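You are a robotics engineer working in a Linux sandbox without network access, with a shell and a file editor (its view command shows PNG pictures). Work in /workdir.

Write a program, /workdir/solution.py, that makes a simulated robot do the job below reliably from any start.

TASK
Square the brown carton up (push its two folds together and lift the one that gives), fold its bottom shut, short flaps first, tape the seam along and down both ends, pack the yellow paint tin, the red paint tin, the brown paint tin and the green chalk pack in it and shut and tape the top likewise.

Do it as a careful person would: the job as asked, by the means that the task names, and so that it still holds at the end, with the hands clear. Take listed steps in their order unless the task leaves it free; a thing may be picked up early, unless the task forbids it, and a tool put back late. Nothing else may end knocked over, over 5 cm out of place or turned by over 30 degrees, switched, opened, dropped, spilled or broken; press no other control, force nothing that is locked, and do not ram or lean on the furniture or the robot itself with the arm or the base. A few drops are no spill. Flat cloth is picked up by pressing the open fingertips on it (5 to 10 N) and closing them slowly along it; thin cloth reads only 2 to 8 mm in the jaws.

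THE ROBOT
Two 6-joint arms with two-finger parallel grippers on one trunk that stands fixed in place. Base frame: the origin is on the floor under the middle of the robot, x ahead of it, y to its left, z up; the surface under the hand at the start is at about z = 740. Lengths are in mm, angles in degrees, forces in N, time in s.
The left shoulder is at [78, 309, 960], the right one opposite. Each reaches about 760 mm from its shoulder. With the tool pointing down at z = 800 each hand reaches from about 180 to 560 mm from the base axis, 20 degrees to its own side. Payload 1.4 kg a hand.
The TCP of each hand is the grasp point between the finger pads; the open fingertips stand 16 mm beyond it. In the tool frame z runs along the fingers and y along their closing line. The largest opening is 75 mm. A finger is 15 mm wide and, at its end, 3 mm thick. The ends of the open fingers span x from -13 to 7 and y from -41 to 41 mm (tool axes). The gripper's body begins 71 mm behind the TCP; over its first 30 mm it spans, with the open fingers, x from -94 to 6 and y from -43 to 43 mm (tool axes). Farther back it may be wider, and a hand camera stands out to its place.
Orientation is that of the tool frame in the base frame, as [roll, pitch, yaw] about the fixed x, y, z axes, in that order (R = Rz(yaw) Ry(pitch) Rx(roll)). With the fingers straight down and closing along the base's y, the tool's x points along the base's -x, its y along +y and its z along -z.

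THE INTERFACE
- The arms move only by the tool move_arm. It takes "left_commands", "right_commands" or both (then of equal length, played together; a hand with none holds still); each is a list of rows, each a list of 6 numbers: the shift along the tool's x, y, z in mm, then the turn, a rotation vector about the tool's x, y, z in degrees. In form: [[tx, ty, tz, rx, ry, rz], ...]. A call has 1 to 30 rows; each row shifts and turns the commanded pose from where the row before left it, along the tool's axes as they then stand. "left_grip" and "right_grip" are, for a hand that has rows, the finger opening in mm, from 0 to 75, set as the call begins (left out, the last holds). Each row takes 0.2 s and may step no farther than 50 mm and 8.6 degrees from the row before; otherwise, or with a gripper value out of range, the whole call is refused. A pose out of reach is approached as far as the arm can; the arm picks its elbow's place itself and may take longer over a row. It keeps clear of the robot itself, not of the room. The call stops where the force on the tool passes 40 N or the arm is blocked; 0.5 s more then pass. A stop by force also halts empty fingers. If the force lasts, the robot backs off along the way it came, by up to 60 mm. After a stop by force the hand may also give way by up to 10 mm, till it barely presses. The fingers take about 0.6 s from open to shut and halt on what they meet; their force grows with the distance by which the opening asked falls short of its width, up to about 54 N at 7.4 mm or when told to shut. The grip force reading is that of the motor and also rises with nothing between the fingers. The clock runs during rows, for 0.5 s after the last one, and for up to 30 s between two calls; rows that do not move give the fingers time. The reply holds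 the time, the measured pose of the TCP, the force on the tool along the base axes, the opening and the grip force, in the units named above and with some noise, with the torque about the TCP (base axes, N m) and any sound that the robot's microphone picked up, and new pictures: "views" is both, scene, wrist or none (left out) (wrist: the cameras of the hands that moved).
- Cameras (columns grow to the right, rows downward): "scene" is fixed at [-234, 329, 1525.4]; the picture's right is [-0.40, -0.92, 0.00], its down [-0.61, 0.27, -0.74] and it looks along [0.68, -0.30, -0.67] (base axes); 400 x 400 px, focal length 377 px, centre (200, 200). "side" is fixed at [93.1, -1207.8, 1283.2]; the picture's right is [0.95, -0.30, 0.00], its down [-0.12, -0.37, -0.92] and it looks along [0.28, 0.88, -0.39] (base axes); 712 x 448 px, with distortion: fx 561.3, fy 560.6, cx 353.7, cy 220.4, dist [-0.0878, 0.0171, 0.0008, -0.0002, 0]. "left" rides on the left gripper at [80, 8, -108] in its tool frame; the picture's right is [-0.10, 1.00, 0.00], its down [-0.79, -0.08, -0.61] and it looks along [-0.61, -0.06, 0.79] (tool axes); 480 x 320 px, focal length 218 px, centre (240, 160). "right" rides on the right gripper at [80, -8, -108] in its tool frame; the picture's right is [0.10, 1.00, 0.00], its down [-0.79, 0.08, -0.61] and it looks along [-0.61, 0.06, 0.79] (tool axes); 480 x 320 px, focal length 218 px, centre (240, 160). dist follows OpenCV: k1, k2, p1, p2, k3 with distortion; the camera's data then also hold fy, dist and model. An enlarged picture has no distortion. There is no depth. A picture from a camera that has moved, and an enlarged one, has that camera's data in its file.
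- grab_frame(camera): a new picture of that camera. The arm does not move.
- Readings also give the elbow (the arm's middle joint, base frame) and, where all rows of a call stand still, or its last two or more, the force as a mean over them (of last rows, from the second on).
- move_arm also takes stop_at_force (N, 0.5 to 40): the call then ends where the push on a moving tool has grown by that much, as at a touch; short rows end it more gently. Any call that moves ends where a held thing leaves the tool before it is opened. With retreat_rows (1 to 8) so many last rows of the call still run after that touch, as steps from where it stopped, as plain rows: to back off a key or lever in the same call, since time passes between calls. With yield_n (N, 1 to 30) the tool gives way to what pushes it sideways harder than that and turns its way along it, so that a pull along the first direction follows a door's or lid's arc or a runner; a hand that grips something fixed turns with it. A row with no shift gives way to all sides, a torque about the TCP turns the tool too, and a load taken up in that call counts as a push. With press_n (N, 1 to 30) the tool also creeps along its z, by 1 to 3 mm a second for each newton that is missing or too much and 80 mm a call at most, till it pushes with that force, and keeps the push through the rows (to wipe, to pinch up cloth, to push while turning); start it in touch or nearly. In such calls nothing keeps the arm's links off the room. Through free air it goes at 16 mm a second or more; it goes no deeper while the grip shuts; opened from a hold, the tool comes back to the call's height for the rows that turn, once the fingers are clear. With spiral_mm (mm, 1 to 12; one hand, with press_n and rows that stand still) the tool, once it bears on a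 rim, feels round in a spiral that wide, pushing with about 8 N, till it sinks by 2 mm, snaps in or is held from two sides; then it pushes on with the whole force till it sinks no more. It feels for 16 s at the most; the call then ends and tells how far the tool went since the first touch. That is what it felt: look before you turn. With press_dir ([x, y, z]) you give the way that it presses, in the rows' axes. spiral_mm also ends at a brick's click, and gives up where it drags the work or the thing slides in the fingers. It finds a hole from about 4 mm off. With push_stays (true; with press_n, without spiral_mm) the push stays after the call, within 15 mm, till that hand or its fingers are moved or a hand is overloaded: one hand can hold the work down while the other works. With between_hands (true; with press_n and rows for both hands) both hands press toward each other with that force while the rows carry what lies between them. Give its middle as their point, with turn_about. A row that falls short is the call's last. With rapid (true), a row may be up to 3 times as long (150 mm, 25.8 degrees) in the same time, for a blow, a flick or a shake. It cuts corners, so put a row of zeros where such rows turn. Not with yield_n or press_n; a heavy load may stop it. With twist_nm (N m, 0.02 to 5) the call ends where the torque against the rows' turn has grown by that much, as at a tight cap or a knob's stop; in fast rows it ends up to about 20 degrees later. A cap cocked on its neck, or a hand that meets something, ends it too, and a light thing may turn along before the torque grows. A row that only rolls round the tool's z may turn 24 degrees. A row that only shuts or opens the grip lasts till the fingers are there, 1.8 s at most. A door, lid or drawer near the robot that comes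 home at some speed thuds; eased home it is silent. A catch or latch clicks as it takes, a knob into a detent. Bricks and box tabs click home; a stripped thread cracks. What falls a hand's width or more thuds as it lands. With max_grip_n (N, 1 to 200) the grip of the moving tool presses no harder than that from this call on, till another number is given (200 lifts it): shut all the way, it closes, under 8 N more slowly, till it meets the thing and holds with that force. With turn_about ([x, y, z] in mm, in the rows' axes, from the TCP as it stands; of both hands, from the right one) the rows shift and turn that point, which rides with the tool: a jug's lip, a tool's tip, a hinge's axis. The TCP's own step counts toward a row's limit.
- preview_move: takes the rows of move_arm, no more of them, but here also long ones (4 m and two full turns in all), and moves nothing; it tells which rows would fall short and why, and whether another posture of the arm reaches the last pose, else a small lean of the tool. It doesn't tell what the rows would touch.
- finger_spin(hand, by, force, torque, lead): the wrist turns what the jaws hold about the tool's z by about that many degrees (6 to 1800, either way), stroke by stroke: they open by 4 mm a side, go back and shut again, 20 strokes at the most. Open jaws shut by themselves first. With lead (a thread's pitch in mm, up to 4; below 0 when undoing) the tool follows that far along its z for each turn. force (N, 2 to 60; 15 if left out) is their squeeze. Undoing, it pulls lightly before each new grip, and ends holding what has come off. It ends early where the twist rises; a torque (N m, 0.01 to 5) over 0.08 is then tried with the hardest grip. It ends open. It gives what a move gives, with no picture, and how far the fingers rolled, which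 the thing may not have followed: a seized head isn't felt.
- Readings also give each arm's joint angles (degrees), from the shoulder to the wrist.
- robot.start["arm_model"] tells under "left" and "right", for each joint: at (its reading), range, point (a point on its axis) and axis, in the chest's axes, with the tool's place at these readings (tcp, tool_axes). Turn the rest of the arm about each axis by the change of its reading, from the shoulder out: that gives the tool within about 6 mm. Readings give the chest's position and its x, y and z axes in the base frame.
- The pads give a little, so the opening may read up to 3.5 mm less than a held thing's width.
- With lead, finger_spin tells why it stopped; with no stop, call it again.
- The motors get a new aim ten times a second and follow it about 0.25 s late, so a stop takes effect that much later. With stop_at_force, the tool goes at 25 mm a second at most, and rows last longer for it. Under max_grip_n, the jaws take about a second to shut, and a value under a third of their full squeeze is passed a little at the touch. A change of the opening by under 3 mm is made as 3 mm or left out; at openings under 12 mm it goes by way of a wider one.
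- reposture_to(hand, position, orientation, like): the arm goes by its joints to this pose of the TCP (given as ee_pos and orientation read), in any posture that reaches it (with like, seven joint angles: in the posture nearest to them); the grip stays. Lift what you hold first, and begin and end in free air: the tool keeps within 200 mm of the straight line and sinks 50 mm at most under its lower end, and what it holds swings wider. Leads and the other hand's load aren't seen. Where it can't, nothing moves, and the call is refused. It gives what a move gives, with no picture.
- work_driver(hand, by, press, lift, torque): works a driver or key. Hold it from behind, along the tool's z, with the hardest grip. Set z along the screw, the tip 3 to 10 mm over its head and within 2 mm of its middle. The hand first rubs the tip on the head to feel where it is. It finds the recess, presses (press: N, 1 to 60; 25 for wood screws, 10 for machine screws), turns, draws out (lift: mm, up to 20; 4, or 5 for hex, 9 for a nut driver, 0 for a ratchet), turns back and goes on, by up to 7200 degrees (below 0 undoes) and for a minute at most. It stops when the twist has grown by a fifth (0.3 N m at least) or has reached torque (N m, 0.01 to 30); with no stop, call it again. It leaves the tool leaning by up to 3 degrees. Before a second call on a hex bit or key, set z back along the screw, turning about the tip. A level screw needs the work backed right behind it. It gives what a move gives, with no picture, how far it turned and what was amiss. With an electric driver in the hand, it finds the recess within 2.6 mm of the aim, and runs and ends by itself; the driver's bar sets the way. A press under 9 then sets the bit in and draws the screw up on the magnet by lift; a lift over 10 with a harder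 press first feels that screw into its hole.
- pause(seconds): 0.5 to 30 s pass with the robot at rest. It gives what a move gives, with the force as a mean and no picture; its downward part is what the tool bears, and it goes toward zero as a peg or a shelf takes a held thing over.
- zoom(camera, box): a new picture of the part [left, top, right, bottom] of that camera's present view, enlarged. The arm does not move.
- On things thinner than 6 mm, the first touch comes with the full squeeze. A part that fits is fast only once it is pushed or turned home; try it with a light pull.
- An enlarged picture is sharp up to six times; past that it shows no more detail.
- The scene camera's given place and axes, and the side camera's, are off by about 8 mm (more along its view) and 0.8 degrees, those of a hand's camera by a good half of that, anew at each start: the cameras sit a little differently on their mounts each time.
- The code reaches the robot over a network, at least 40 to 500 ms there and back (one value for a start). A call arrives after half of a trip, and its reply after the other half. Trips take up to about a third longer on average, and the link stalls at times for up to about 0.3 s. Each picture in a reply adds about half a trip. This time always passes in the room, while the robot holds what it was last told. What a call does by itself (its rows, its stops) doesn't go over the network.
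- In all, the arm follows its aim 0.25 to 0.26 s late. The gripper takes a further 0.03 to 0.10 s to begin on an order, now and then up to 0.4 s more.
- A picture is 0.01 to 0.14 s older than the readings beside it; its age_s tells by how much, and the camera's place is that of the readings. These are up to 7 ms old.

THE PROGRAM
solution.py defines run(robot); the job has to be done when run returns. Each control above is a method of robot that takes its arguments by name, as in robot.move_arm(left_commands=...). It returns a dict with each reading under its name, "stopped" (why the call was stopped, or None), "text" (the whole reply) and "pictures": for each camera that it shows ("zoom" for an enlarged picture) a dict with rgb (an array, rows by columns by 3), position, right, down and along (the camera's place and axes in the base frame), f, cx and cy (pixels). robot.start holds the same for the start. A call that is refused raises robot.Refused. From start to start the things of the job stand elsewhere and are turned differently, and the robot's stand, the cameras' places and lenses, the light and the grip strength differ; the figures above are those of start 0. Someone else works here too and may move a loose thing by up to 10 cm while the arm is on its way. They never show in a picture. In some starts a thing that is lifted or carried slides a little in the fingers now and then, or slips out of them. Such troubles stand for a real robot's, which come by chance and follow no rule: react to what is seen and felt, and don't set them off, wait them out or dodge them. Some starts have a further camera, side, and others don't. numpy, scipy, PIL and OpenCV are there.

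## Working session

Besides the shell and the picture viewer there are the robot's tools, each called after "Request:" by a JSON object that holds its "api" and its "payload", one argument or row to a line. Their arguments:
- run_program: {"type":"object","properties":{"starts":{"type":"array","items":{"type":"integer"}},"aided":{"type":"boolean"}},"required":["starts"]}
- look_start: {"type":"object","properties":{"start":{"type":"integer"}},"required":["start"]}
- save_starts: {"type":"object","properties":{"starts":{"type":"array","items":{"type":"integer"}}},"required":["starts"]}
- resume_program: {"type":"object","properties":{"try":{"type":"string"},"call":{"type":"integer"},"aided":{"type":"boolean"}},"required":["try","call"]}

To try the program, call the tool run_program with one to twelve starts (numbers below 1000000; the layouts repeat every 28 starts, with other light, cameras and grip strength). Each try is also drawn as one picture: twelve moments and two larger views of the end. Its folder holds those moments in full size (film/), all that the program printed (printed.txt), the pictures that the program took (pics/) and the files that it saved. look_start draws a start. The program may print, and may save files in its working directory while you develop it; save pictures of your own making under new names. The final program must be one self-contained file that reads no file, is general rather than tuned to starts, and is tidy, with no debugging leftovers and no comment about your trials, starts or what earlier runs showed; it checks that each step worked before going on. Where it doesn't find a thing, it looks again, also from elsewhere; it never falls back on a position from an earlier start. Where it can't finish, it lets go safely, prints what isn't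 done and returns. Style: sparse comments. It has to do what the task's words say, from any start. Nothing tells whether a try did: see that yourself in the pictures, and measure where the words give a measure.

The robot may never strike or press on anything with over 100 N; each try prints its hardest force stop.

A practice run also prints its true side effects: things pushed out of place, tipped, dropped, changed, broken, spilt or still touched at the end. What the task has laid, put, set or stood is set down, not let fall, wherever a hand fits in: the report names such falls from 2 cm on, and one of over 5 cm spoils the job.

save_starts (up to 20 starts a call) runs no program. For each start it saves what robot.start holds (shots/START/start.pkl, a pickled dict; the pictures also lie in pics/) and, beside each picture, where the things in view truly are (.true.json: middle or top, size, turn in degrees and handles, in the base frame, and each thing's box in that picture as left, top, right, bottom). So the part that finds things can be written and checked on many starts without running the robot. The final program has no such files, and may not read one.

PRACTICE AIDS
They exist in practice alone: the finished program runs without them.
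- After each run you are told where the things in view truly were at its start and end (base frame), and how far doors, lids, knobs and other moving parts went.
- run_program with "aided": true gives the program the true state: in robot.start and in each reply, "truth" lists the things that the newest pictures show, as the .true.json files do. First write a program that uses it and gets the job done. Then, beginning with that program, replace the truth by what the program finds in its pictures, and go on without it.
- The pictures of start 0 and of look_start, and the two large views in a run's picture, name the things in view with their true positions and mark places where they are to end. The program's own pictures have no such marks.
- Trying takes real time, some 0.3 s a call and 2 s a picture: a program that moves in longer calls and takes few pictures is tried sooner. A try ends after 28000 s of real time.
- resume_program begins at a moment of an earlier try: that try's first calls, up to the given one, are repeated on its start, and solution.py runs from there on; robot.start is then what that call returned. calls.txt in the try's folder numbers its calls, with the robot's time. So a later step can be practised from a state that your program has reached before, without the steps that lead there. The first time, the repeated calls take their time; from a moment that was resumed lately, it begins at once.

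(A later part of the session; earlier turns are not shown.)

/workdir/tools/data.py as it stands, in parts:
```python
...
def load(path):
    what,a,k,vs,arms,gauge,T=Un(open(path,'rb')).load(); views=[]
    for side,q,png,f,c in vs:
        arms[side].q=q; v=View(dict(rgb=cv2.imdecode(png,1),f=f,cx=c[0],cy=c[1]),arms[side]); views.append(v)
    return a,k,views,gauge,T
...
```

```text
truly, at the start (base frame, mm): yellow paint tin middle [255.0, 219.0, 759.0], turned -130.0 degrees; brown carton inside top [255.0, -132.0, 813.0], turned -78.0 degrees; red paint tin middle [466.0, 113.0, 759.0], turned -176.0 degrees; brown paint tin middle [476.0, 261.0, 759.0], turned 17.0 degrees; green chalk pack middle [320.0, 54.0, 753.0], turned -169.0 degrees; brown carton left wall middle [293.0, -93.0, 748.0], turned to 2.0 degrees (shut 90.0, open 0.0); brown carton left top flap middle [373.0, -76.0, 748.0], turned to 0.0 degrees (shut 90.0, open 0.0); brown carton front top flap middle [383.0, -105.0, 742.0], turned to 0.0 degrees (shut 90.0, open 0.0); brown carton left bottom flap middle [212.0, -111.0, 748.0], turned to 0.0 degrees (shut 90.0, open 0.0); brown carton front bottom flap middle [214.0, -141.0, 742.0], turned to 0.0 degrees (shut 90.0, open 0.0); brown carton back wall middle [328.0, -260.0, 751.0], turned to 178.0 degrees (shut 90.0, open 0.0); brown carton back top flap middle [412.0, -242.0, 751.0], turned to 0.0 degrees (shut 90.0, open 0.0); brown carton back bottom flap middle [244.0, -278.0, 751.0], turned to 0.0 degrees (shut 90.0, open 0.0); brown carton right wall middle [334.0, -289.0, 744.0], turned to 2.0 degrees (shut 90.0, open 0.0); brown carton right top flap middle [415.0, -272.0, 744.0], turned to -0.0 degrees (shut 90.0, open 0.0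); brown carton right bottom flap middle [254.0, -306.0, 744.0], turned to -0.0 degrees (shut 90.0, open 0.0)
truly, at the end (base frame, mm): brown carton middle [498.0, 4.0, 792.0], turned -33.0 degrees; yellow paint tin middle [469.0, -113.0, 766.0], turned -36.0 degrees; brown carton inside top [459.0, -55.0, 748.0], turned -33.0 degrees; red paint tin middle [450.0, -2.0, 766.0], turned 57.0 degrees; brown paint tin middle [517.0, -44.0, 766.0], turned -134.0 degrees; green chalk pack middle [415.0, -61.0, 760.0], turned 57.0 degrees; red tape gun middle [403.0, -525.0, 769.0], turned 24.0 degrees; brown carton back wall middle [425.0, -119.0, 792.0], turned to 92.8 degrees (shut 90.0, open 0.0); brown carton back top flap middle [444.0, -89.0, 843.0], turned to 90.1 degrees (shut 90.0, open 0.0); brown carton right top flap middle [516.0, -95.0, 839.0], turned to 89.9 degrees (shut 90.0, open 0.0); brown carton left top flap middle [407.0, -20.0, 839.0], turned to 89.9 degrees (shut 90.0, open 0.0); brown carton right wall middle [547.0, -113.0, 792.0], turned to 87.2 degrees (shut 90.0, open 0.0)
truly, parts that move: brown carton left wall turns from 90 (shut) to 0 (open) degrees: 2 at the start, 2 to 135 on the way, 87.2 at the end; brown carton left top flap turns from 90 (shut) to 0 (open) degrees: 0 at the start, 0 to 137.8 on the way, 89.9 at the end; brown carton front top flap turns from 90 (shut) to 0 (open) degrees: 0 at the start, -0.8 to 90.2 on the way, 90.2 at the end; brown carton left bottom flap turns from 90 (shut) to 0 (open) degrees: 0 at the start, 0 to 151.3 on the way, 89.7 at the end; brown carton front bottom flap turns from 90 (shut) to 0 (open) degrees: 0 at the start, -1.4 to 90.4 on the way, 90 at the end; brown carton back wall turns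 from 90 (shut) to 0 (open) degrees: 178 at the start, 45 to 178 on the way, 92.8 at the end; brown carton back top flap turns from 90 (shut) to 0 (open) degrees: 0 at the start, -1.3 to 90.4 on the way, 90.1 at the end; brown carton back bottom flap turns from 90 (shut) to 0 (open) degrees: 0 at the start, -17.5 to 90.3 on the way, 90 at the end
The carton is packed and taped shut.

start 158: the program ran to its end; ended at 2306 s after 1197 calls; force stops 0; side effects: none; picture: runs/133_start158/film.png
truly, at the start (base frame, mm): brown carton middle [344.0, -132.0, 742.0], turned -95.0 degrees; yellow paint tin middle [515.0, 28.0, 759.0], turned 136.0 degrees; brown carton inside top [299.0, -129.0, 813.0], turned -95.0 degrees; red paint tin middle [524.0, 180.0, 759.0], turned 123.0 degrees; brown paint tin middle [359.0, 157.0, 759.0], turned 54.0 degrees; green chalk pack middle [254.0, 94.0, 753.0], turned 123.0 degrees; brown carton left wall middle [346.0, -102.0, 748.0], turned to 2.0 degrees (shut 90.0, open 0.0); brown carton left bottom flap middle [264.0, -96.0, 748.0], turned to 0.0 degrees (shut 90.0, open 0.0); brown carton front bottom flap middle [258.0, -125.0, 742.0], turned to 0.0 degrees (shut 90.0, open 0.0); brown carton left top flap middle [428.0, -109.0, 748.0], turned to 0.0 degrees (shut 90.0, open 0.0); brown carton front top flap middle [430.0, -139.0, 742.0], turned to 0.0 degrees (shut 90.0, open 0.0); brown carton back wall middle [332.0, -272.0, 751.0], turned to 178.0 degrees (shut 90.0, open 0.0); brown carton back bottom flap middle [246.0, -265.0, 751.0], turned to 0.0 degrees (shut 90.0, open 0.0); brown carton right wall middle [330.0, -302.0, 744.0], turned to 2.0 degrees (shut 90.0, open 0.0); brown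 carton back top flap middle [418.0, -279.0, 751.0], turned to 0.0 degrees (shut 90.0, open 0.0); brown carton right bottom flap middle [248.0, -295.0, 744.0], turned to -0.0 degrees (shut 90.0, open 0.0)
truly, at the end (base frame, mm): brown carton middle [485.0, 7.0, 792.0], turned -28.0 degrees; yellow paint tin middle [474.0, -110.0, 766.0], turned -76.0 degrees; brown carton inside top [452.0, -57.0, 748.0], turned -28.0 degrees; red paint tin middle [439.0, -9.0, 766.0], turned 68.0 degrees; brown paint tin middle [512.0, -38.0, 766.0], turned -37.0 degrees; green chalk pack middle [406.0, -68.0, 760.0], turned -118.0 degrees; red tape gun middle [402.0, -507.0, 769.0], turned 10.0 degrees; brown carton back wall middle [424.0, -123.0, 792.0], turned to 92.8 degrees (shut 90.0, open 0.0); brown carton back top flap middle [440.0, -92.0, 843.0], turned to 89.9 degrees (shut 90.0, open 0.0); brown carton left top flap middle [397.0, -26.0, 839.0], turned to 90.0 degrees (shut 90.0, open 0.0)
truly, parts that move: brown carton left wall turns from 90 (shut) to 0 (open) degrees: 2 at the start, 2 to 135 on the way, 87.2 at the end; brown carton left bottom flap turns from 90 (shut) to 0 (open) degrees: 0 at the start, 0 to 154.1 on the way, 89.7 at the end; brown carton front bottom flap turns from 90 (shut) to 0 (open) degrees: 0 at the start, -0.5 to 90.3 on the way, 90 at the end; brown carton left top flap turns from 90 (shut) to 0 (open) degrees: 0 at the start, 0 to 137.9 on the way, 90 at the end; brown carton front top flap turns from 90 (shut) to 0 (open) degrees: 0 at the start, -0.9 to 90.3 on the way, 90.3 at the end; brown carton back wall turns from 90 (shut) to 0 (open) degrees: 178 at the start, 45 to 178 on the way, 92.8 at the end; brown carton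 back bottom flap turns from 90 (shut) to 0 (open) degrees: 0 at the start, -20.3 to 90.3 on the way, 90 at the end; brown carton right wall turns from 90 (shut) to 0 (open) degrees: 2 at the start, 2 to 135 on the way, 87.2 at the end
The carton is packed and taped shut.

start 159: the program ran to its end; ended at 2432 s after 1242 calls; force stops 0; side effects: none; picture: runs/133_start159/film.png
truly, at the start (base frame, mm): brown carton middle [499.0, -46.0, 742.0], turned -88.0 degrees; yellow paint tin middle [579.0, 183.0, 759.0], turned 48.0 degrees; brown carton inside top [455.0, -48.0, 813.0], turned -88.0 degrees; red paint tin middle [663.0, 174.0, 759.0], turned -99.0 degrees; brown paint tin middle [476.0, 119.0, 759.0], turned 180.0 degrees; green chalk pack middle [417.0, 236.0, 753.0], turned -93.0 degrees; brown carton left bottom flap middle [415.0, -20.0, 748.0], turned to 0.0 degrees (shut 90.0, open 0.0); brown carton front bottom flap middle [413.0, -50.0, 742.0], turned to 0.0 degrees (shut 90.0, open 0.0); brown carton left wall middle [498.0, -16.0, 748.0], turned to 2.0 degrees (shut 90.0, open 0.0); brown carton back bottom flap middle [419.0, -190.0, 751.0], turned to 0.0 degrees (shut 90.0, open 0.0); brown carton right bottom flap middle [424.0, -220.0, 744.0], turned to -0.0 degrees (shut 90.0, open 0.0); brown carton left top flap middle [580.0, -13.0, 748.0], turned to 0.0 degrees (shut 90.0, open 0.0); brown carton back wall middle [505.0, -186.0, 751.0], turned to 178.0 degrees (shut 90.0, open 0.0); brown carton front top flap middle [585.0, -43.0, 742.0], turned to 0.0 degrees (shut 90.0, open 0.0); brown carton right wall middle [506.0, -216.0, 744.0], turned to 2.0 degrees (shut 90.0, open 0.0); brown carton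 back top flap middle [591.0, -182.0, 751.0], turned to 0.0 degrees (shut 90.0, open 0.0)
truly, at the end (base frame, mm): brown carton middle [513.0, 14.0, 792.0], turned -28.0 degrees; yellow paint tin middle [498.0, -106.0, 766.0], turned 163.0 degrees; brown carton inside top [480.0, -50.0, 748.0], turned -28.0 degrees; red paint tin middle [469.0, 0.0, 766.0], turned 137.0 degrees; brown paint tin middle [533.0, -35.0, 766.0], turned 86.0 degrees; green chalk pack middle [434.0, -61.0, 760.0], turned -118.0 degrees; brown carton back wall middle [452.0, -116.0, 792.0], turned to 92.8 degrees (shut 90.0, open 0.0); brown carton back top flap middle [469.0, -85.0, 843.0], turned to 90.2 degrees (shut 90.0, open 0.0); brown carton right top flap middle [541.0, -84.0, 839.0], turned to 90.0 degrees (shut 90.0, open 0.0); brown carton left top flap middle [425.0, -19.0, 839.0], turned to 90.0 degrees (shut 90.0, open 0.0); red tape gun middle [626.0, -416.0, 769.0], turned -7.0 degrees
truly, parts that move: brown carton left bottom flap turns from 90 (shut) to 0 (open) degrees: 0 at the start, 0 to 150.4 on the way, 89.7 at the end; brown carton front bottom flap turns from 90 (shut) to 0 (open) degrees: 0 at the start, -1.6 to 90.3 on the way, 90 at the end; brown carton left wall turns from 90 (shut) to 0 (open) degrees: 2 at the start, 2 to 135 on the way, 87.2 at the end; brown carton back bottom flap turns from 90 (shut) to 0 (open) degrees: 0 at the start, -20.5 to 90.3 on the way, 90 at the end; brown carton right bottom flap turns from 90 (shut) to 0 (open) degrees: -0 at the start, -0 to 131.4 on the way, 89.7 at the end; brown carton left top flap turns from 90 (shut) to 0 (open) degrees: 0 at the start, 0 to 137.8 on the way, 90 at the end; brown carton back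 wall turns from 90 (shut) to 0 (open) degrees: 178 at the start, 45 to 178 on the way, 92.8 at the end; brown carton front top flap turns from 90 (shut) to 0 (open) degrees: 0 at the start, -1.7 to 90.3 on the way, 90.3 at the end
The carton is packed and taped shut.
```

View /workdir/runs/133_start154/film.png

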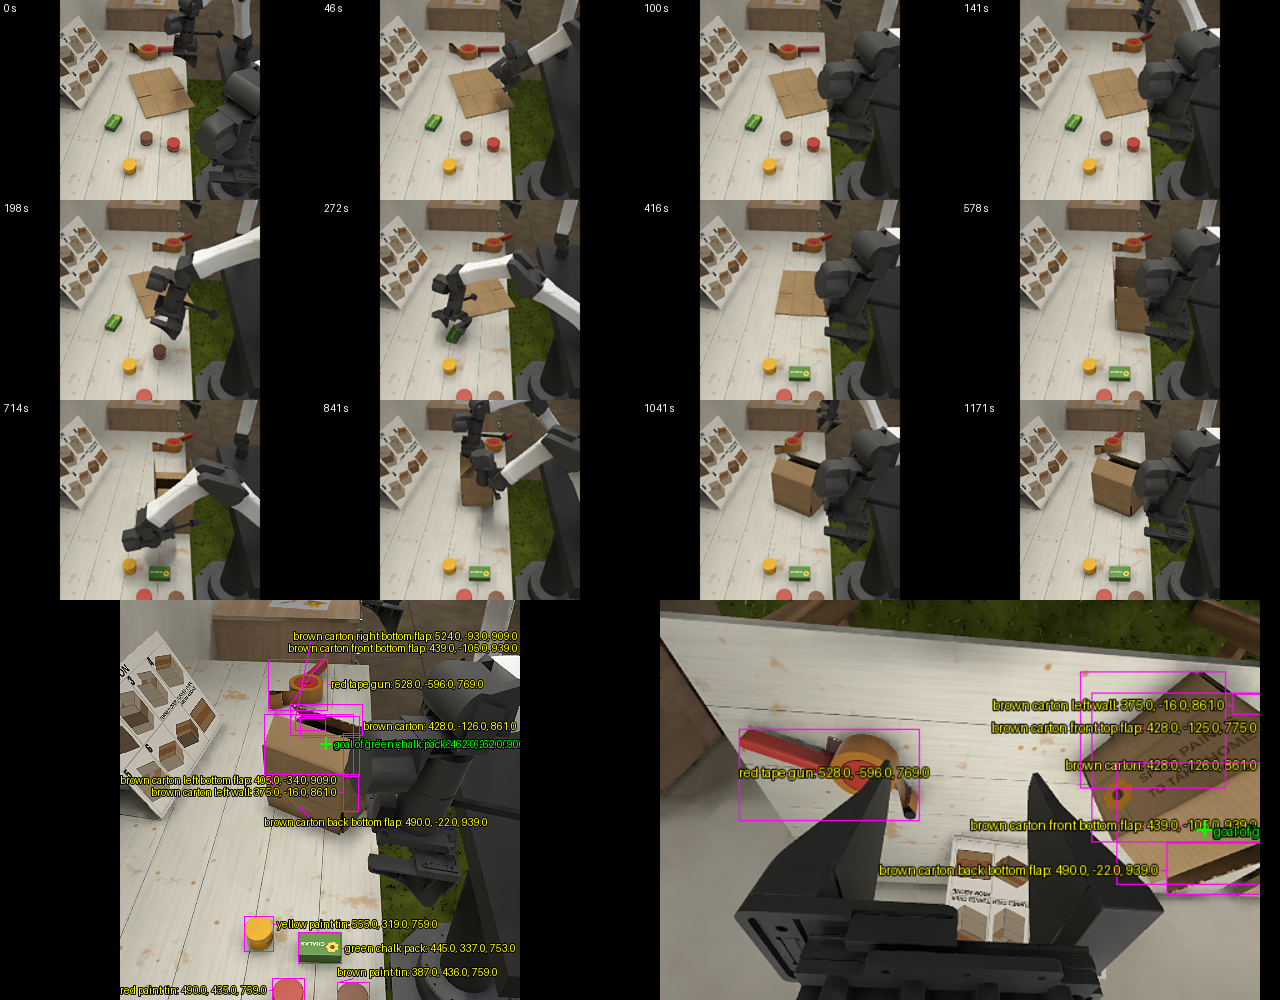

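```bash
cd /workdir && sed -n 1042,1226p solution.py && sed -n 1344,1465p solution.py && sed -n 1651,1685p solution.py
```

```text
class Bench(Body):
    def __init__(self, robot):
        super().__init__(robot)
        # Till they are found, the arms keep off the whole table top and off its far side, where the leaflet rises.
        self.blocks = {'stand': Block(Pose((20, 0, 860)), 150, 420, 35), 'unseen': Block(level(500, 0), 400, 700, 70),
                       'leaflet': Block(level(586, 0, -90) @ SHEET @ Pose((0, 148, -60)), 700, 150, 62)}
        self.spots, self.fallen, self.grips, self.views, self.expected = {}, {}, {}, [], []
        self.table = self.carton = self.gun_home = None
        self.rng = np.random.default_rng(1)

    def note(self, name, spot, fallen=None):
        self.spots[name], self.blocks[name], self.fallen[name] = V(*spot), block_of(name, spot), fallen

    def note_carton(self, carton):
        self.carton, self.blocks['carton'], self.expected = carton, carton.block, []

    def rest(self, *sides):
        for side in sides or SIDE:
            arm = self.arms[side]
            if arm.width < 70 or np.abs(arm.joints(resting(side)) - arm.q).max() > 3:
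                self.travel(side, resting(side), None if side in self.grips else 75)
            if arm.adrift:
                self.anchor(side)

    def on_table(self, points):
        return np.array([cv2.pointPolygonTest(self.table, (float(p[0]), float(p[1])), True) for p in points])

    def clearance(self, block, *ignore):
        balls = block.balls
        return min(other.gap(balls) for name, other in self.blocks.items() if name not in ignore)

    def footing(self, carton):
        """How well the carton is on the table and clear of the things; a corner may stand out over the edge."""
        half = V(103.5, 73.5 * sin(carton.shear), 50.5)
        corners = carton.frame(half * V(*product((-1, 1), repeat=3)))
        middles = carton.frame(half * np.r_[np.eye(3), -np.eye(3)])
        return min(self.on_table(corners).min() / 2 + 20, self.on_table(middles).min() / 2 + 4,
                   self.clearance(carton.block, 'carton') / 2)

    def snap(self, side):
        return View(self.robot.grab_frame(camera=side)['pictures'][side], self.arms[side])

    def view(self, side, point, heading, distance=400, slant=40):
        """A picture of a point from about this direction."""
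        arm, gap = self.arms[side], self.gap(side, 75)

        def pose(x):
            R = hand(x[0], x[1]) @ Rz(x[2])
            return place(point - x[3] * R[:, 2], R @ Ry(21), arm.mount.p)

        def margins(x):
            q = arm.joints(pose(x))
            yield slack(q)
            yield gap(q) / 3

        x, margin = nearest(margins, (heading, slant, 0, distance), (10, 7, 35, 35), (4, 3, 3, 3))
        if margin < 2:
            return []
        self.travel(side, pose(x), 75, rest=2)
        return [self.snap(side)]

    def study(self, side, point, count):
        """Pictures of a point from postures that differ as widely as they can."""
        arm, gap, rng, found = self.arms[side], self.gap(side, 75), self.rng, []
        for _ in range(2500):
            R = hand(rng.uniform(-100, 100), rng.uniform(-20, 60)) @ Rz(rng.uniform(-110, 110))
            sight = R @ V(-sin(25), 0, cos(25))
            if sight[2] < -0.55:
                q = arm.joints(place(point - sight * rng.uniform(240, 430), R, arm.mount.p))
                found += [q] * bool(slack(q) > 8 and gap(q) > 30)
        chosen, views = [arm.q], []
        for _ in range(min(count, len(found))):
            chosen.append(found[np.linalg.norm(V(*found)[:, None] - V(*chosen), axis=2).min(1).argmax()])
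        del chosen[0]
        while chosen:
            with suppress(Trouble):
                self.travel(side, arm.true(chosen.pop(np.abs(V(*chosen) - arm.q).max(1).argmin())), 75, rest=2)
                views.append(self.snap(side))
        self.rest(side)
        return views

    def glances(self):
        """Pictures of the whole table from high above it."""
        views = []
        for side, s in SIDE.items():
            for pose in (resting(side), Pose((400, 280 * s, 1120), hand(0, 28)),
                         Pose((350, 240 * s, 1080), hand(-10 * s, 18) @ Rz(80 * s))):
                self.travel(side, pose, 75, rest=2)
                views.append(self.snap(side))
            self.rest(side)
        return views

    def calibrate(self, views, flat, count):
        """Calibrates the arms on the flat carton, by these pictures and so many more from each hand."""
        for side in SIDE:
            views += self.study(side, V(*flat[:2], TABLE), count)
        flat, seen = fit_arms(views, flat)
        for arm in self.arms.values():
            arm.aim = arm.true(arm.q_aim)
        if seen < 0.8:
            raise Trouble('the flat carton does not look as it should')
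        self.note_carton(Carton(*flat[:2], wrap(flat[2] + 180 * turned_round(views, flat) + 90) - 90))

    def survey(self):
        """Finds the table and all that stands on it."""
        views = self.glances()
        flat = find_flat(views)
        if flat is None:
            for side, s in SIDE.items():
                views += self.study(side, V(450, 150 * s, TABLE), 3)
            flat = find_flat(views)
        if flat is None:
            raise Trouble('the flat carton is not to be seen')
        self.calibrate(views, flat, 5)
        self.table = find_table(views, V(*flat[:2], TABLE))
        leaflet = find_leaflet(views)
        if leaflet is None:
            leaflet = find_leaflet(views + [view for side in SIDE for view in self.study(side, V(650, -150, TABLE), 2)])
        if leaflet is not None:
            self.note('leaflet', leaflet)
        for name in ('gun', *GOODS):
            self.locate(name, views)
        del self.blocks['unseen']

    def search(self, name, views):
        spots = grid((200, 820), (-750, 550), 10)
        spots = spots[self.on_table(spots) > 0]
        for other in {'gun', 'leaflet', 'carton'} & set(self.blocks) - {name}:
            block = self.blocks[other]
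            spots = spots[(np.abs(block.pose.inverse()(spots + 30 * UP)) > block.half + 5).any(1)]
        if name == 'gun':
            spots = around(hunt(views, 'red', drum(25, [55], 60), drum(58, [55], 45), spots)[1], 10, 10)
        for fallen in (False, True)[:1 + (name in TINS)]:
            spot, seen = find_thing(views, name, spots, fallen=fallen)
            if seen > 0.35:
                return spot
        return None

    def examine(self, name, spot):
        """Looks at a tin from three sides to tell whether it stands or has fallen over."""
        point, bearing = V(*spot[:2], TABLE + 25), atan(spot[1] - 300, spot[0] - 60)
        views = [view for swing in (-55, 0, 55) for view in self.view('left', point, bearing + swing, 260, 35)]
        if views:
            standing, seen = find_thing(views, name, around(spot, 30, 5))
            lying, more = find_thing(views, name, around(spot, 30, 5), fallen=True)
            if max(seen, more) > 0.35:
                return (lying, True) if more > seen + 0.1 else (standing, False)
        return spot, None

    def locate(self, name, views=()):
        """Finds a thing in these pictures, or else in new ones from ever more places."""
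        side = 'right' if name == 'gun' else 'left'
        views, s, astray = list(views), SIDE[side], name in self.spots
        places = [(side, 450, 350 * s), (side, 600, 120 * s), (side, 330, 100 * s), (side, 550, 550 * s),
                  (OTHER[side], 450, -200 * s)]
        if astray:
            places.insert(0, (side, *self.spots[name][:2]))
        while True:
            spot = self.search(name, views) if views else None
            if spot is not None:
                return self.note(name, *self.examine(name, spot)) if astray and name in TINS else self.note(name, spot)
            if not places:
                raise Trouble(f'the {GOODS.get(name, "tape gun")} is not to be seen')
            eye, x, y = places.pop(0)
            views += self.view(eye, V(x, y, TABLE), atan(y - 300 * SIDE[eye], x - 60), 350, 20)
            if eye != side:
                self.rest(eye)

    def look(self):
        """Finds the carton, in the state that the last move was to bring about or in the one before."""
        guesses, self.views = self.expected + [self.carton], []
        self.blocks['carton'] = guesses[0].block
        self.rest()
        for swing in (45, 10):
            for side, s in SIDE.items():
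                self.views += self.view(side, guesses[0].block.pose.p, -swing * s)
                self.rest(side)
            carton, seen = max((find_carton(self.views, guess) for guess in guesses), key=lambda found: found[1])
            if seen > 0.75:
                break
        if seen < 0.5:
            raise Trouble('the carton is not to be made out')
        self.note_carton(carton)
        return carton
    def best_grip(self, name):
        """The left hand's most comfortable grip on one of the goods, and its margin."""
        spot = self.spots[name]
        if self.fallen[name]:
            grips = (Pose((0, 0, 25), hand(*x)) for x in ((0, -10), (180, 45), *product((0, 180), (10, 25, 40))))
            return best_of(grips, lambda grip: [3, *self.reach('left', name, spot, grip)])
        bearing = atan(spot[1] - 300, spot[0] - 60) - spot[2]
        centre, steps, counts = (bearing, 20), (15, 5), (4, 7)
        if name == 'green':
            centre, steps, counts = (bearing - wrap(bearing, 180), 20), (10, 5), (1, 7)
        x, margin = nearest(lambda x: self.reach('left', name, spot, carrying(name, *x)), centre, steps, counts)
        return carrying(name, *x), margin

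    def packing_grip(self, name, spot):
        headings = (0, 180) if name == 'green' else V(0, -20, 20, -40, 40) - spot[2]
        return best_of((packing(name, heading) for heading in headings),
                       lambda grip: [10, *self.reach('left', name, spot, grip)])

    def parking(self, name, spot):
        """The margins of a spot at which one of the goods can wait."""
        yield (self.on_table([spot])[0] - 25) / 3
        yield (self.clearance(block_of(name, spot), name) - 15) / 2
        yield self.packing_grip(name, spot)[1]

    def rake(self, name):
        """Draws a thing that no grip reaches toward the open table, with the fingertips pressed on its top."""
        x, y = self.spots[name][:2]
        top = level(x, y, atan(y - 250, x - 400), TABLE + SIZES[name][2])

        def at(lean, out, z, force=0):
            return place(top(out, 0, z), hand(*lean), V(4, 0, 16)).pushing(-force * UP)

        def margins(lean):
            return 10, *(self.room(name, left=(at(lean, out, z), SHUT)) for out, z in product((5, -120), (0, 50)))

        headings = atan(y - 300, x - 60) + V(0, -30, 30, -60, 60, -85, 85, -110, 110)
        lean, _ = best_of(product(headings, range(30, 61, 3)), margins)
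        self.travel('left', at(lean, 5, 50), 14, ignore=[name])
        self.move(left=at(lean, 5, 15), step=12)
        self.settle('left', within=2)
        drawn = at(lean, -120, 0, 6).pushing(-2 * top.R[:, 0])
        self.move(left=[at(lean, 5, 0, 6), drawn, at(lean, -120, 0), at(lean, -120, 60)], step=8)
        self.note(name, (*top(-120, 0, 0)[:2], self.spots[name][2]))
        self.locate(name)

    def park(self, name):
        """Sets one of the goods down on the left, out of the way, in easy reach and, if the grip allows it, upright."""
        def choose():
            grip, margin = self.best_grip(name)
            return grip if margin > (0 if name == 'green' else -3) else None

        for _ in range(3):
            if self.pick('left', name, choose):
                break
            self.rake(name)
        else:
            raise Trouble(f'the {GOODS[name]} is out of reach')
        taken = self.grips['left'][1]
        heading = atan(taken.R[1, 1], taken.R[0, 1]) - 90
        spots = [V(x, y, wrap(yaw - heading))
                 for y, x, yaw in product(range(440, 279, -20), range(520, 259, -20), (0, -30, 30, -55, 55))]

        def margins(spot):
            yield 8 + spot[1] / 300
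            yield from self.parking(name, spot)
            yield from self.reach('left', name, spot, grip)

        for grip in (RIGHTING @ taken, taken) if self.fallen[name] else (taken,):
            spot, margin = best_of(spots, margins)
            if margin > 0:
                break
        self.grips['left'] = name, grip
        self.put('left', spot)

    def clear_table(self):
        while True:
            waiting = [name for name in GOODS if self.spots[name][1] < 265]
            if not waiting:
                return self.rest('left')
            self.park(max(waiting, key=lambda name: self.best_grip(name)[1] - self.spots[name][0] / 200))

    def shift_gun(self, spot):
        """Lays the tape gun down elsewhere. Its first place is kept as a posture, which no calibration alters."""
        def margins(x):
            for end in (self.spots['gun'], spot):
                yield from self.reach('right', 'gun', end, carrying('gun', 0, x[0]))

        self.pick('right', 'gun', lambda: carrying('gun', 0, nearest(margins, [25], [5], [4])[0][0]))
        grip = self.grips['right'][1]
        self.gun_home = self.gun_home or (self.right.joints(level(*self.spots['gun']) @ grip), grip)
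        self.put('right', spot)
        self.rest('right')

    def station(self, margins, nominal, leeway=0, **state):
        """The spot near the nominal one with the most room for a step, and whether the carton may stay where it is."""
        def all_margins(spot):
            carton = self.carton.at(spot, **state)
            yield self.footing(carton)
            yield from margins(carton)

        spot, margin = nearest(all_margins, nominal, STEPS, (7, 7, 4))
        if margin < 5:
            spot, margin = nearest(all_margins, spot, STEPS / 3, (3, 3, 3))
        off = np.linalg.norm((self.carton.spot - spot) / STEPS)
        here = min(10, *all_margins(self.carton.spot))
        return spot, off < 0.3 or off < 2.5 and here > min(margin - 2.5, 5) - leeway

    def bring(self, margins, nominal):
        """Brings the carton to where a step has room. Where a small correction misses, the next one aims beyond."""
        beyond = np.zeros(3)
        for leeway in (0, 0, 1.5, 3, 6, 10):
            spot, fine = self.station(margins, nominal, leeway)
            if fine:
                return self.carton
            limp = max(self.carton.upper + self.carton.lower) < 50
            small = np.abs((spot - self.carton.spot) / STEPS).max() < 1.5
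            goal = self.carton.at(spot + small * beyond)
            self.expected = [goal]
            (self.slide if self.carton.roll == -90 else self.tow if limp else self.drag)(goal)
            beyond = small * np.clip(beyond + 0.7 * (spot - self.look().spot), -0.7 * STEPS, 0.7 * STEPS)
        raise Trouble('the carton does not get to where there is room')

class Job(Bench):
    def make_room(self):
        if 'unseen' in self.blocks:
            self.rest()
            self.survey()
        self.park_gun()
        self.clear_table()
        self.bring(self.squaring_room, SQUARING_SPOT)
        self.calibrate(self.glances(), self.carton.spot, 9)

    def park_gun(self):
        """Has the tape gun lie out of the way, turned so that it can be taken for taping."""
        def spot(x):
            return V(*place(V(*x[:2], 0), Rz(x[2]), TAPING.p).p[:2], x[2])

        def margins(spot):
            yield (self.on_table([spot])[0] - 30) / 3
            yield self.clearance(block_of('gun', spot), 'gun') / 2
            for grip in (TAPING, carrying('gun', 0, 25)):
                yield from self.reach('right', 'gun', spot, grip)

        x, margin = nearest(lambda x: margins(spot(x)), (340, -630, 50), (20, 30, 6), (7, 5, 3))
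        here = self.spots['gun'][:3]
        if np.hypot(*(here - spot(x))[:2]) > 70 or min(margins(here)) < min(2, margin - 3):
            self.shift_gun(spot(x))

    def return_gun(self):
        if self.gun_home:
            posture, grip = self.gun_home
            home = self.right.true(posture) @ grip.inverse()
            spot = V(*home.p[:2], atan(home.R[1, 0], home.R[0, 0]))
            self.shift_gun(spot)
            if np.hypot(*self.spots['gun'][:2] - spot[:2]) > 20 or abs(wrap(self.spots['gun'][2] - spot[2])) > 12:
                raise Trouble('the tape gun is not at its place')
```

```bash
cd /workdir && ls runs/133_start154/pics/*.png | xargs -n1 basename | sort -n | tr '\n' ' '; echo; grep -n "TAPING\|GUN\|SIZES =\|PARK" solution.py | head -40; cat tools/final.sh tools/ed.py tools/data.py; ls shots | tr '\n' ' '
```

```text
000_left.png 000_right.png 000_scene.png 000_side.png 005_left.png 007_left.png 010_left.png 014_right.png 016_right.png 019_right.png 023_left.png 025_left.png 028_left.png 032_left.png 035_left.png 039_right.png 042_right.png 044_right.png 049_right.png 052_right.png 057_right.png 059_right.png 085_right.png 088_left.png 091_left.png 115_left.png 117_left.png 121_left.png 123_left.png 126_left.png 128_left.png 130_left.png 133_left.png 151_left.png 164_left.png 166_left.png 168_left.png 188_left.png 208_left.png 212_right.png 215_left.png 217_left.png 219_left.png 223_right.png 225_right.png 227_right.png 230_left.png 233_left.png 235_left.png 237_left.png 239_left.png 241_left.png 245_left.png 247_left.png 249_left.png 253_right.png 255_right.png 257_right.png 259_right.png 262_right.png 264_right.png 266_right.png 269_right.png 273_right.png 296_left.png 299_right.png 311_left.png 314_right.png 345_left.png 348_right.png 378_left.png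 381_right.png 397_left.png 400_right.png 424_left.png 427_right.png 450_left.png 453_right.png 470_left.png 473_right.png 494_left.png 497_right.png 500_right.png 503_right.png 512_right.png 521_left.png 524_right.png 528_right.png 531_right.png 537_left.png 540_right.png 546_left.png 549_right.png 559_left.png 562_right.png 568_left.png 571_right.png 577_left.png 581_right.png 
872:SIZES = {**dict.fromkeys(TINS, (50, 50, 38)), 'green': (75, 45, 26), 'gun': (320, 20, 58)}
877:ROLLER, GUN_MIDDLE, GUN_WEIGHT = V(105, -63, 29), V(-10, -10, 29), 4.7
878:GUN = V(*[(28 * cos(a), 28 * sin(a), 29, 32) for a in range(0, 360, 60)],
880:TAPING = Pose((-82, -24, 29), Ry(-15) @ Rz(180) @ DOWN)
895:    balls = GUN if name == 'gun' else V(*[(x, 0, SIZES[name][2] / 2, 24) for x in V(-1, 1) * (SIZES[name][0] / 2 - 20)])
1021:def rolling(rim, point, lean, grip=TAPING):
1271:            if grip is TAPING:
1276:            arm.load = (GUN_WEIGHT, grip.inverse()(GUN_MIDDLE)) if name == 'gun' else None
1604:TAPING_SPOT, TURNING_SPOT, PACKING_SPOT = (460, -60, -28), (415, 0, -90), (400, 10, -42)
1664:            return V(*place(V(*x[:2], 0), Rz(x[2]), TAPING.p).p[:2], x[2])
1669:            for grip in (TAPING, carrying('gun', 0, 25)):
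1848:        gun = np.vstack([hand_balls(20), balls_of('gun', TAPING)])
1859:        carton = self.bring(self.taping_room, TAPING_SPOT)
1860:        self.pick('right', 'gun', lambda: TAPING)
#!/bin/bash
cd /workdir; cat src/00_head.py src/10_base.py src/20_sight.py src/30_poses.py src/40_job.py src/50_steps.py src/60_run.py | grep -v '#DEV' > solution.py; python3 -m py_compile solution.py; wc solution.py
def sub(p,*pairs):
    p='/workdir/'+p; s=open(p).read()
    for a,b in pairs:
        assert s.count(a)==1,(p,a,s.count(a))
        s=s.replace(a,b)
    open(p,'w').write(s)
def between(p,a,b,new):
    p='/workdir/'+p; s=open(p).read(); i=s.index(a); j=s.index(b,i) if b else len(s)
    open(p,'w').write(s[:i]+new+s[j:])
import pickle,glob,sys,time
exec(compile(''.join(open(f'/workdir/src/{f}.py').read() for f in ('10_base','20_sight','30_poses','40_job','50_steps')),'all.py','exec'))
np.set_printoptions(precision=1,suppress=True,linewidth=200)
class Un(pickle.Unpickler):
    def find_class(s,mod,name): return globals()[name] if name in ('Pose','Block','Arm','Carton','View') else super().find_class(mod,name)
def load(path):
    what,a,k,vs,arms,gauge,T=Un(open(path,'rb')).load(); views=[]
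    for side,q,png,f,c in vs:
        arms[side].q=q; v=View(dict(rgb=cv2.imdecode(png,1),f=f,cx=c[0],cy=c[1]),arms[side]); views.append(v)
    return a,k,views,gauge,T
def files(run,what='*'): return sorted(glob.glob(f'/workdir/runs/{run}*/v_*_{what}.pkl'))
def paint(v,parts,colour,reach=3,scale=1):
    im=cv2.resize(np.uint8(v.rgb*(0.6+0.4*v.shown[...,None])),None,fx=scale,fy=scale)
    if parts is not None:
        for p in v.outline(parts)[3]: cv2.circle(im,np.int32(p*scale).tolist(),1,(0,0,255),-1)
        for p in v.edges(parts,colour,reach)[3]: cv2.circle(im,np.int32(p*scale).tolist(),1,(255,0,255),-1)
    return im
def mont(ims,cols=3,out='/workdir/scratch/a.png'):
    ims=list(ims); ims+=[ims[0]*0]*(-len(ims)%cols)
    cv2.imwrite(out,np.vstack([np.hstack(ims[i:i+cols]) for i in range(0,len(ims),cols)])[...,::-1])
0 1 10 11 112 115 12 13 131 139 14 15 16 17 18 19 2 20 21 22 23 24 25 26 27 28 29 3 30 31 4 5 6 7 8 9 
```

Request:
{"api": "save_starts", "payload": {
  "starts": [154]
}}

```text
shots/154: start.pkl, pics/000_scene.true.json, pics/000_right.true.json, pics/000_left.true.json, pics/000_side.true.json
```

```bash
cd /workdir && cat > scratch/m154.py <<'E'
import glob,os,cv2,numpy as np
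t=[]
for n in ('057_right','059_right','085_right','500_right','503_right','512_right','528_right','531_right'):
    im=cv2.resize(cv2.imread(f'runs/133_start154/pics/{n}.png'),(420,280)); cv2.putText(im,n,(4,16),0,0.5,(0,0,255),1); t.append(im)
cv2.imwrite('scratch/m154.png',np.vstack([np.hstack(t[k:k+4]) for k in range(0,len(t),4)]))
E
python scratch/m154.py; sed -n 440,526p runs/133_start154/calls.txt | tr '\n' ';'; echo; sed -n 866,916p solution.py; cat shots/154/pics/000_side.true.json | python -c "
import json,sys
d=json.load(sys.stdin)
for t in (d if isinstance(d,list) else d.get('things',d)):
    if 'gun' in str(t)[:80] or 'leaflet' in str(t)[:80]: print(t)"
```

```text
440 968.4 s move_arm;441 973.4 s move_arm;442 973.9 s grab_frame;443 978.6 s move_arm;444 985.8 s move_arm;445 986.2 s grab_frame;446 988.4 s move_arm;447 988.8 s grab_frame;448 990.4 s move_arm;449 991.6 s move_arm;450 992.7 s move_arm;451 993.8 s move_arm;452 995.0 s move_arm;453 996.1 s move_arm;454 997.6 s move_arm;455 999.9 s move_arm;456 1000.3 s grab_frame;457 1002.5 s move_arm;458 1005.8 s move_arm;459 1007.0 s move_arm;460 1008.7 s move_arm;461 1010.5 s move_arm;462 1015.4 s move_arm;463 1016.6 s reposture_to;464 1019.8 s move_arm;465 1020.2 s grab_frame;466 1023.4 s move_arm;467 1028.5 s move_arm;468 1029.0 s grab_frame;469 1033.7 s move_arm;470 1040.8 s move_arm;471 1041.3 s grab_frame;472 1042.7 s move_arm;473 1049.7 s move_arm;474 1050.1 s grab_frame;475 1051.5 s move_arm;476 1053.3 s move_arm;477 1055.1 s move_arm;478 1057.0 s move_arm;479 1060.2 s move_arm;480 1060.6 s grab_frame;481 1063.8 s move_arm;482 1068.8 s move_arm;483 1069.2 s grab_frame;484 1074.0 s move_arm;485 1075.2 s move_arm;486 1077.0 s move_arm;487 1078.7 s move_arm;488 1081.9 s move_arm;489 1082.3 s grab_frame;490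 1085.5 s move_arm;491 1090.5 s move_arm;492 1091.0 s grab_frame;493 1095.7 s move_arm;494 1096.9 s move_arm;495 1098.6 s move_arm;496 1100.3 s move_arm;497 1101.6 s move_arm;498 1103.3 s move_arm;499 1105.1 s move_arm;500 1108.2 s move_arm;501 1108.7 s grab_frame;502 1111.9 s move_arm;503 1116.9 s move_arm;504 1117.3 s grab_frame;505 1122.1 s move_arm;506 1123.3 s move_arm;507 1125.0 s move_arm;508 1126.7 s move_arm;509 1129.9 s move_arm;510 1130.3 s grab_frame;511 1133.6 s move_arm;512 1138.6 s move_arm;513 1139.0 s grab_frame;514 1143.9 s move_arm;515 1145.1 s move_arm;516 1146.9 s move_arm;517 1148.6 s move_arm;518 1151.8 s move_arm;519 1152.3 s grab_frame;520 1155.4 s move_arm;521 1160.3 s move_arm;522 1160.8 s grab_frame;523 1165.5 s move_arm;524 1166.8 s move_arm;525 1168.5 s move_arm;526 1170.3 s move_arm;

# ---------------------------------------------------------------- grips

GOODS = {'yellow': 'yellow paint tin', 'red': 'red paint tin', 'brown': 'brown paint tin', 'green': 'green chalk pack'}
TINS = ('yellow', 'red', 'brown')
SLOTS = {'yellow': (38, -1), 'red': (-38, 1), 'brown': (38, 1), 'green': (-38, -1)}
SIZES = {**dict.fromkeys(TINS, (50, 50, 38)), 'green': (75, 45, 26), 'gun': (320, 20, 58)}
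RIGHTING = Pose((25, 0, 2), Ry(35)) @ Pose((-25, 0, 0)) @ ON_SIDE.inverse()  # a fallen tin, tipped past its balance
STRAIGHT, CLOSED = (0, 0, 0, 0), (90, 90, 90, 90)

# The tape gun lies on its side, the roll over its frame's origin. It tapes with the handle held the other way round.
ROLLER, GUN_MIDDLE, GUN_WEIGHT = V(105, -63, 29), V(-10, -10, 29), 4.7
GUN = V(*[(28 * cos(a), 28 * sin(a), 29, 32) for a in range(0, 360, 60)],
        *[(x, -24, 29, 20) for x in (-70, -100, -130, -160, -178)], (*ROLLER, 26), (70, -46, 29, 26))
TAPING = Pose((-82, -24, 29), Ry(-15) @ Rz(180) @ DOWN)
BEND = 19 * np.pi / 2
TAPE_END = 97 + BEND + 43


def block_of(name, spot):
    if name == 'leaflet':
        return Block(level(*spot) @ SHEET @ Pose((0, 148, -60)), 212, 150, 62)
    if name == 'gun':
        return Block(level(*spot) @ Pose((-32, -20, 28)), 160, 64, 28)
    return Block(level(*spot) @ Pose(UP * SIZES[name] / 2), *V(*SIZES[name]) / 2)


def balls_of(name, grip):
    """A held thing's balls in the tool frame."""
    balls = GUN if name == 'gun' else V(*[(x, 0, SIZES[name][2] / 2, 24) for x in V(-1, 1) * (SIZES[name][0] / 2 - 20)])
    return np.c_[grip.inverse()(balls[:, :3]), balls[:, 3]]


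def carrying(name, heading, tilt):
    """A grip, in the thing's frame, to set it elsewhere."""
    if name == 'gun':
        return Pose((-85, -24, 29), hand(heading, tilt))
    point = Rz(heading) @ V(5 * sin(tilt), 0, 20 if name == 'green' else 28)
    return place(point, hand(heading, tilt), V(-3, 0, 10 if name == 'green' else 7))


def packing(name, heading):
    """A shallow grip that keeps the camera over the flaps when the thing stands in the carton."""
    return place(V(0, 0, SIZES[name][2] - 2), hand(heading, -8), V(-12 if name == 'green' else -3, 0, 8))


def in_slot(carton, name, inset, z):
    u, s = SLOTS[name]
    R = Rz(carton.yaw) @ Ry(-np.interp(z, (140, 225), (0, 18))) @ hand(-90 * s, -8)
    return place(level(*carton.spot)(u, s * (41 - inset), z), R, V(-3, 0, 8))
```

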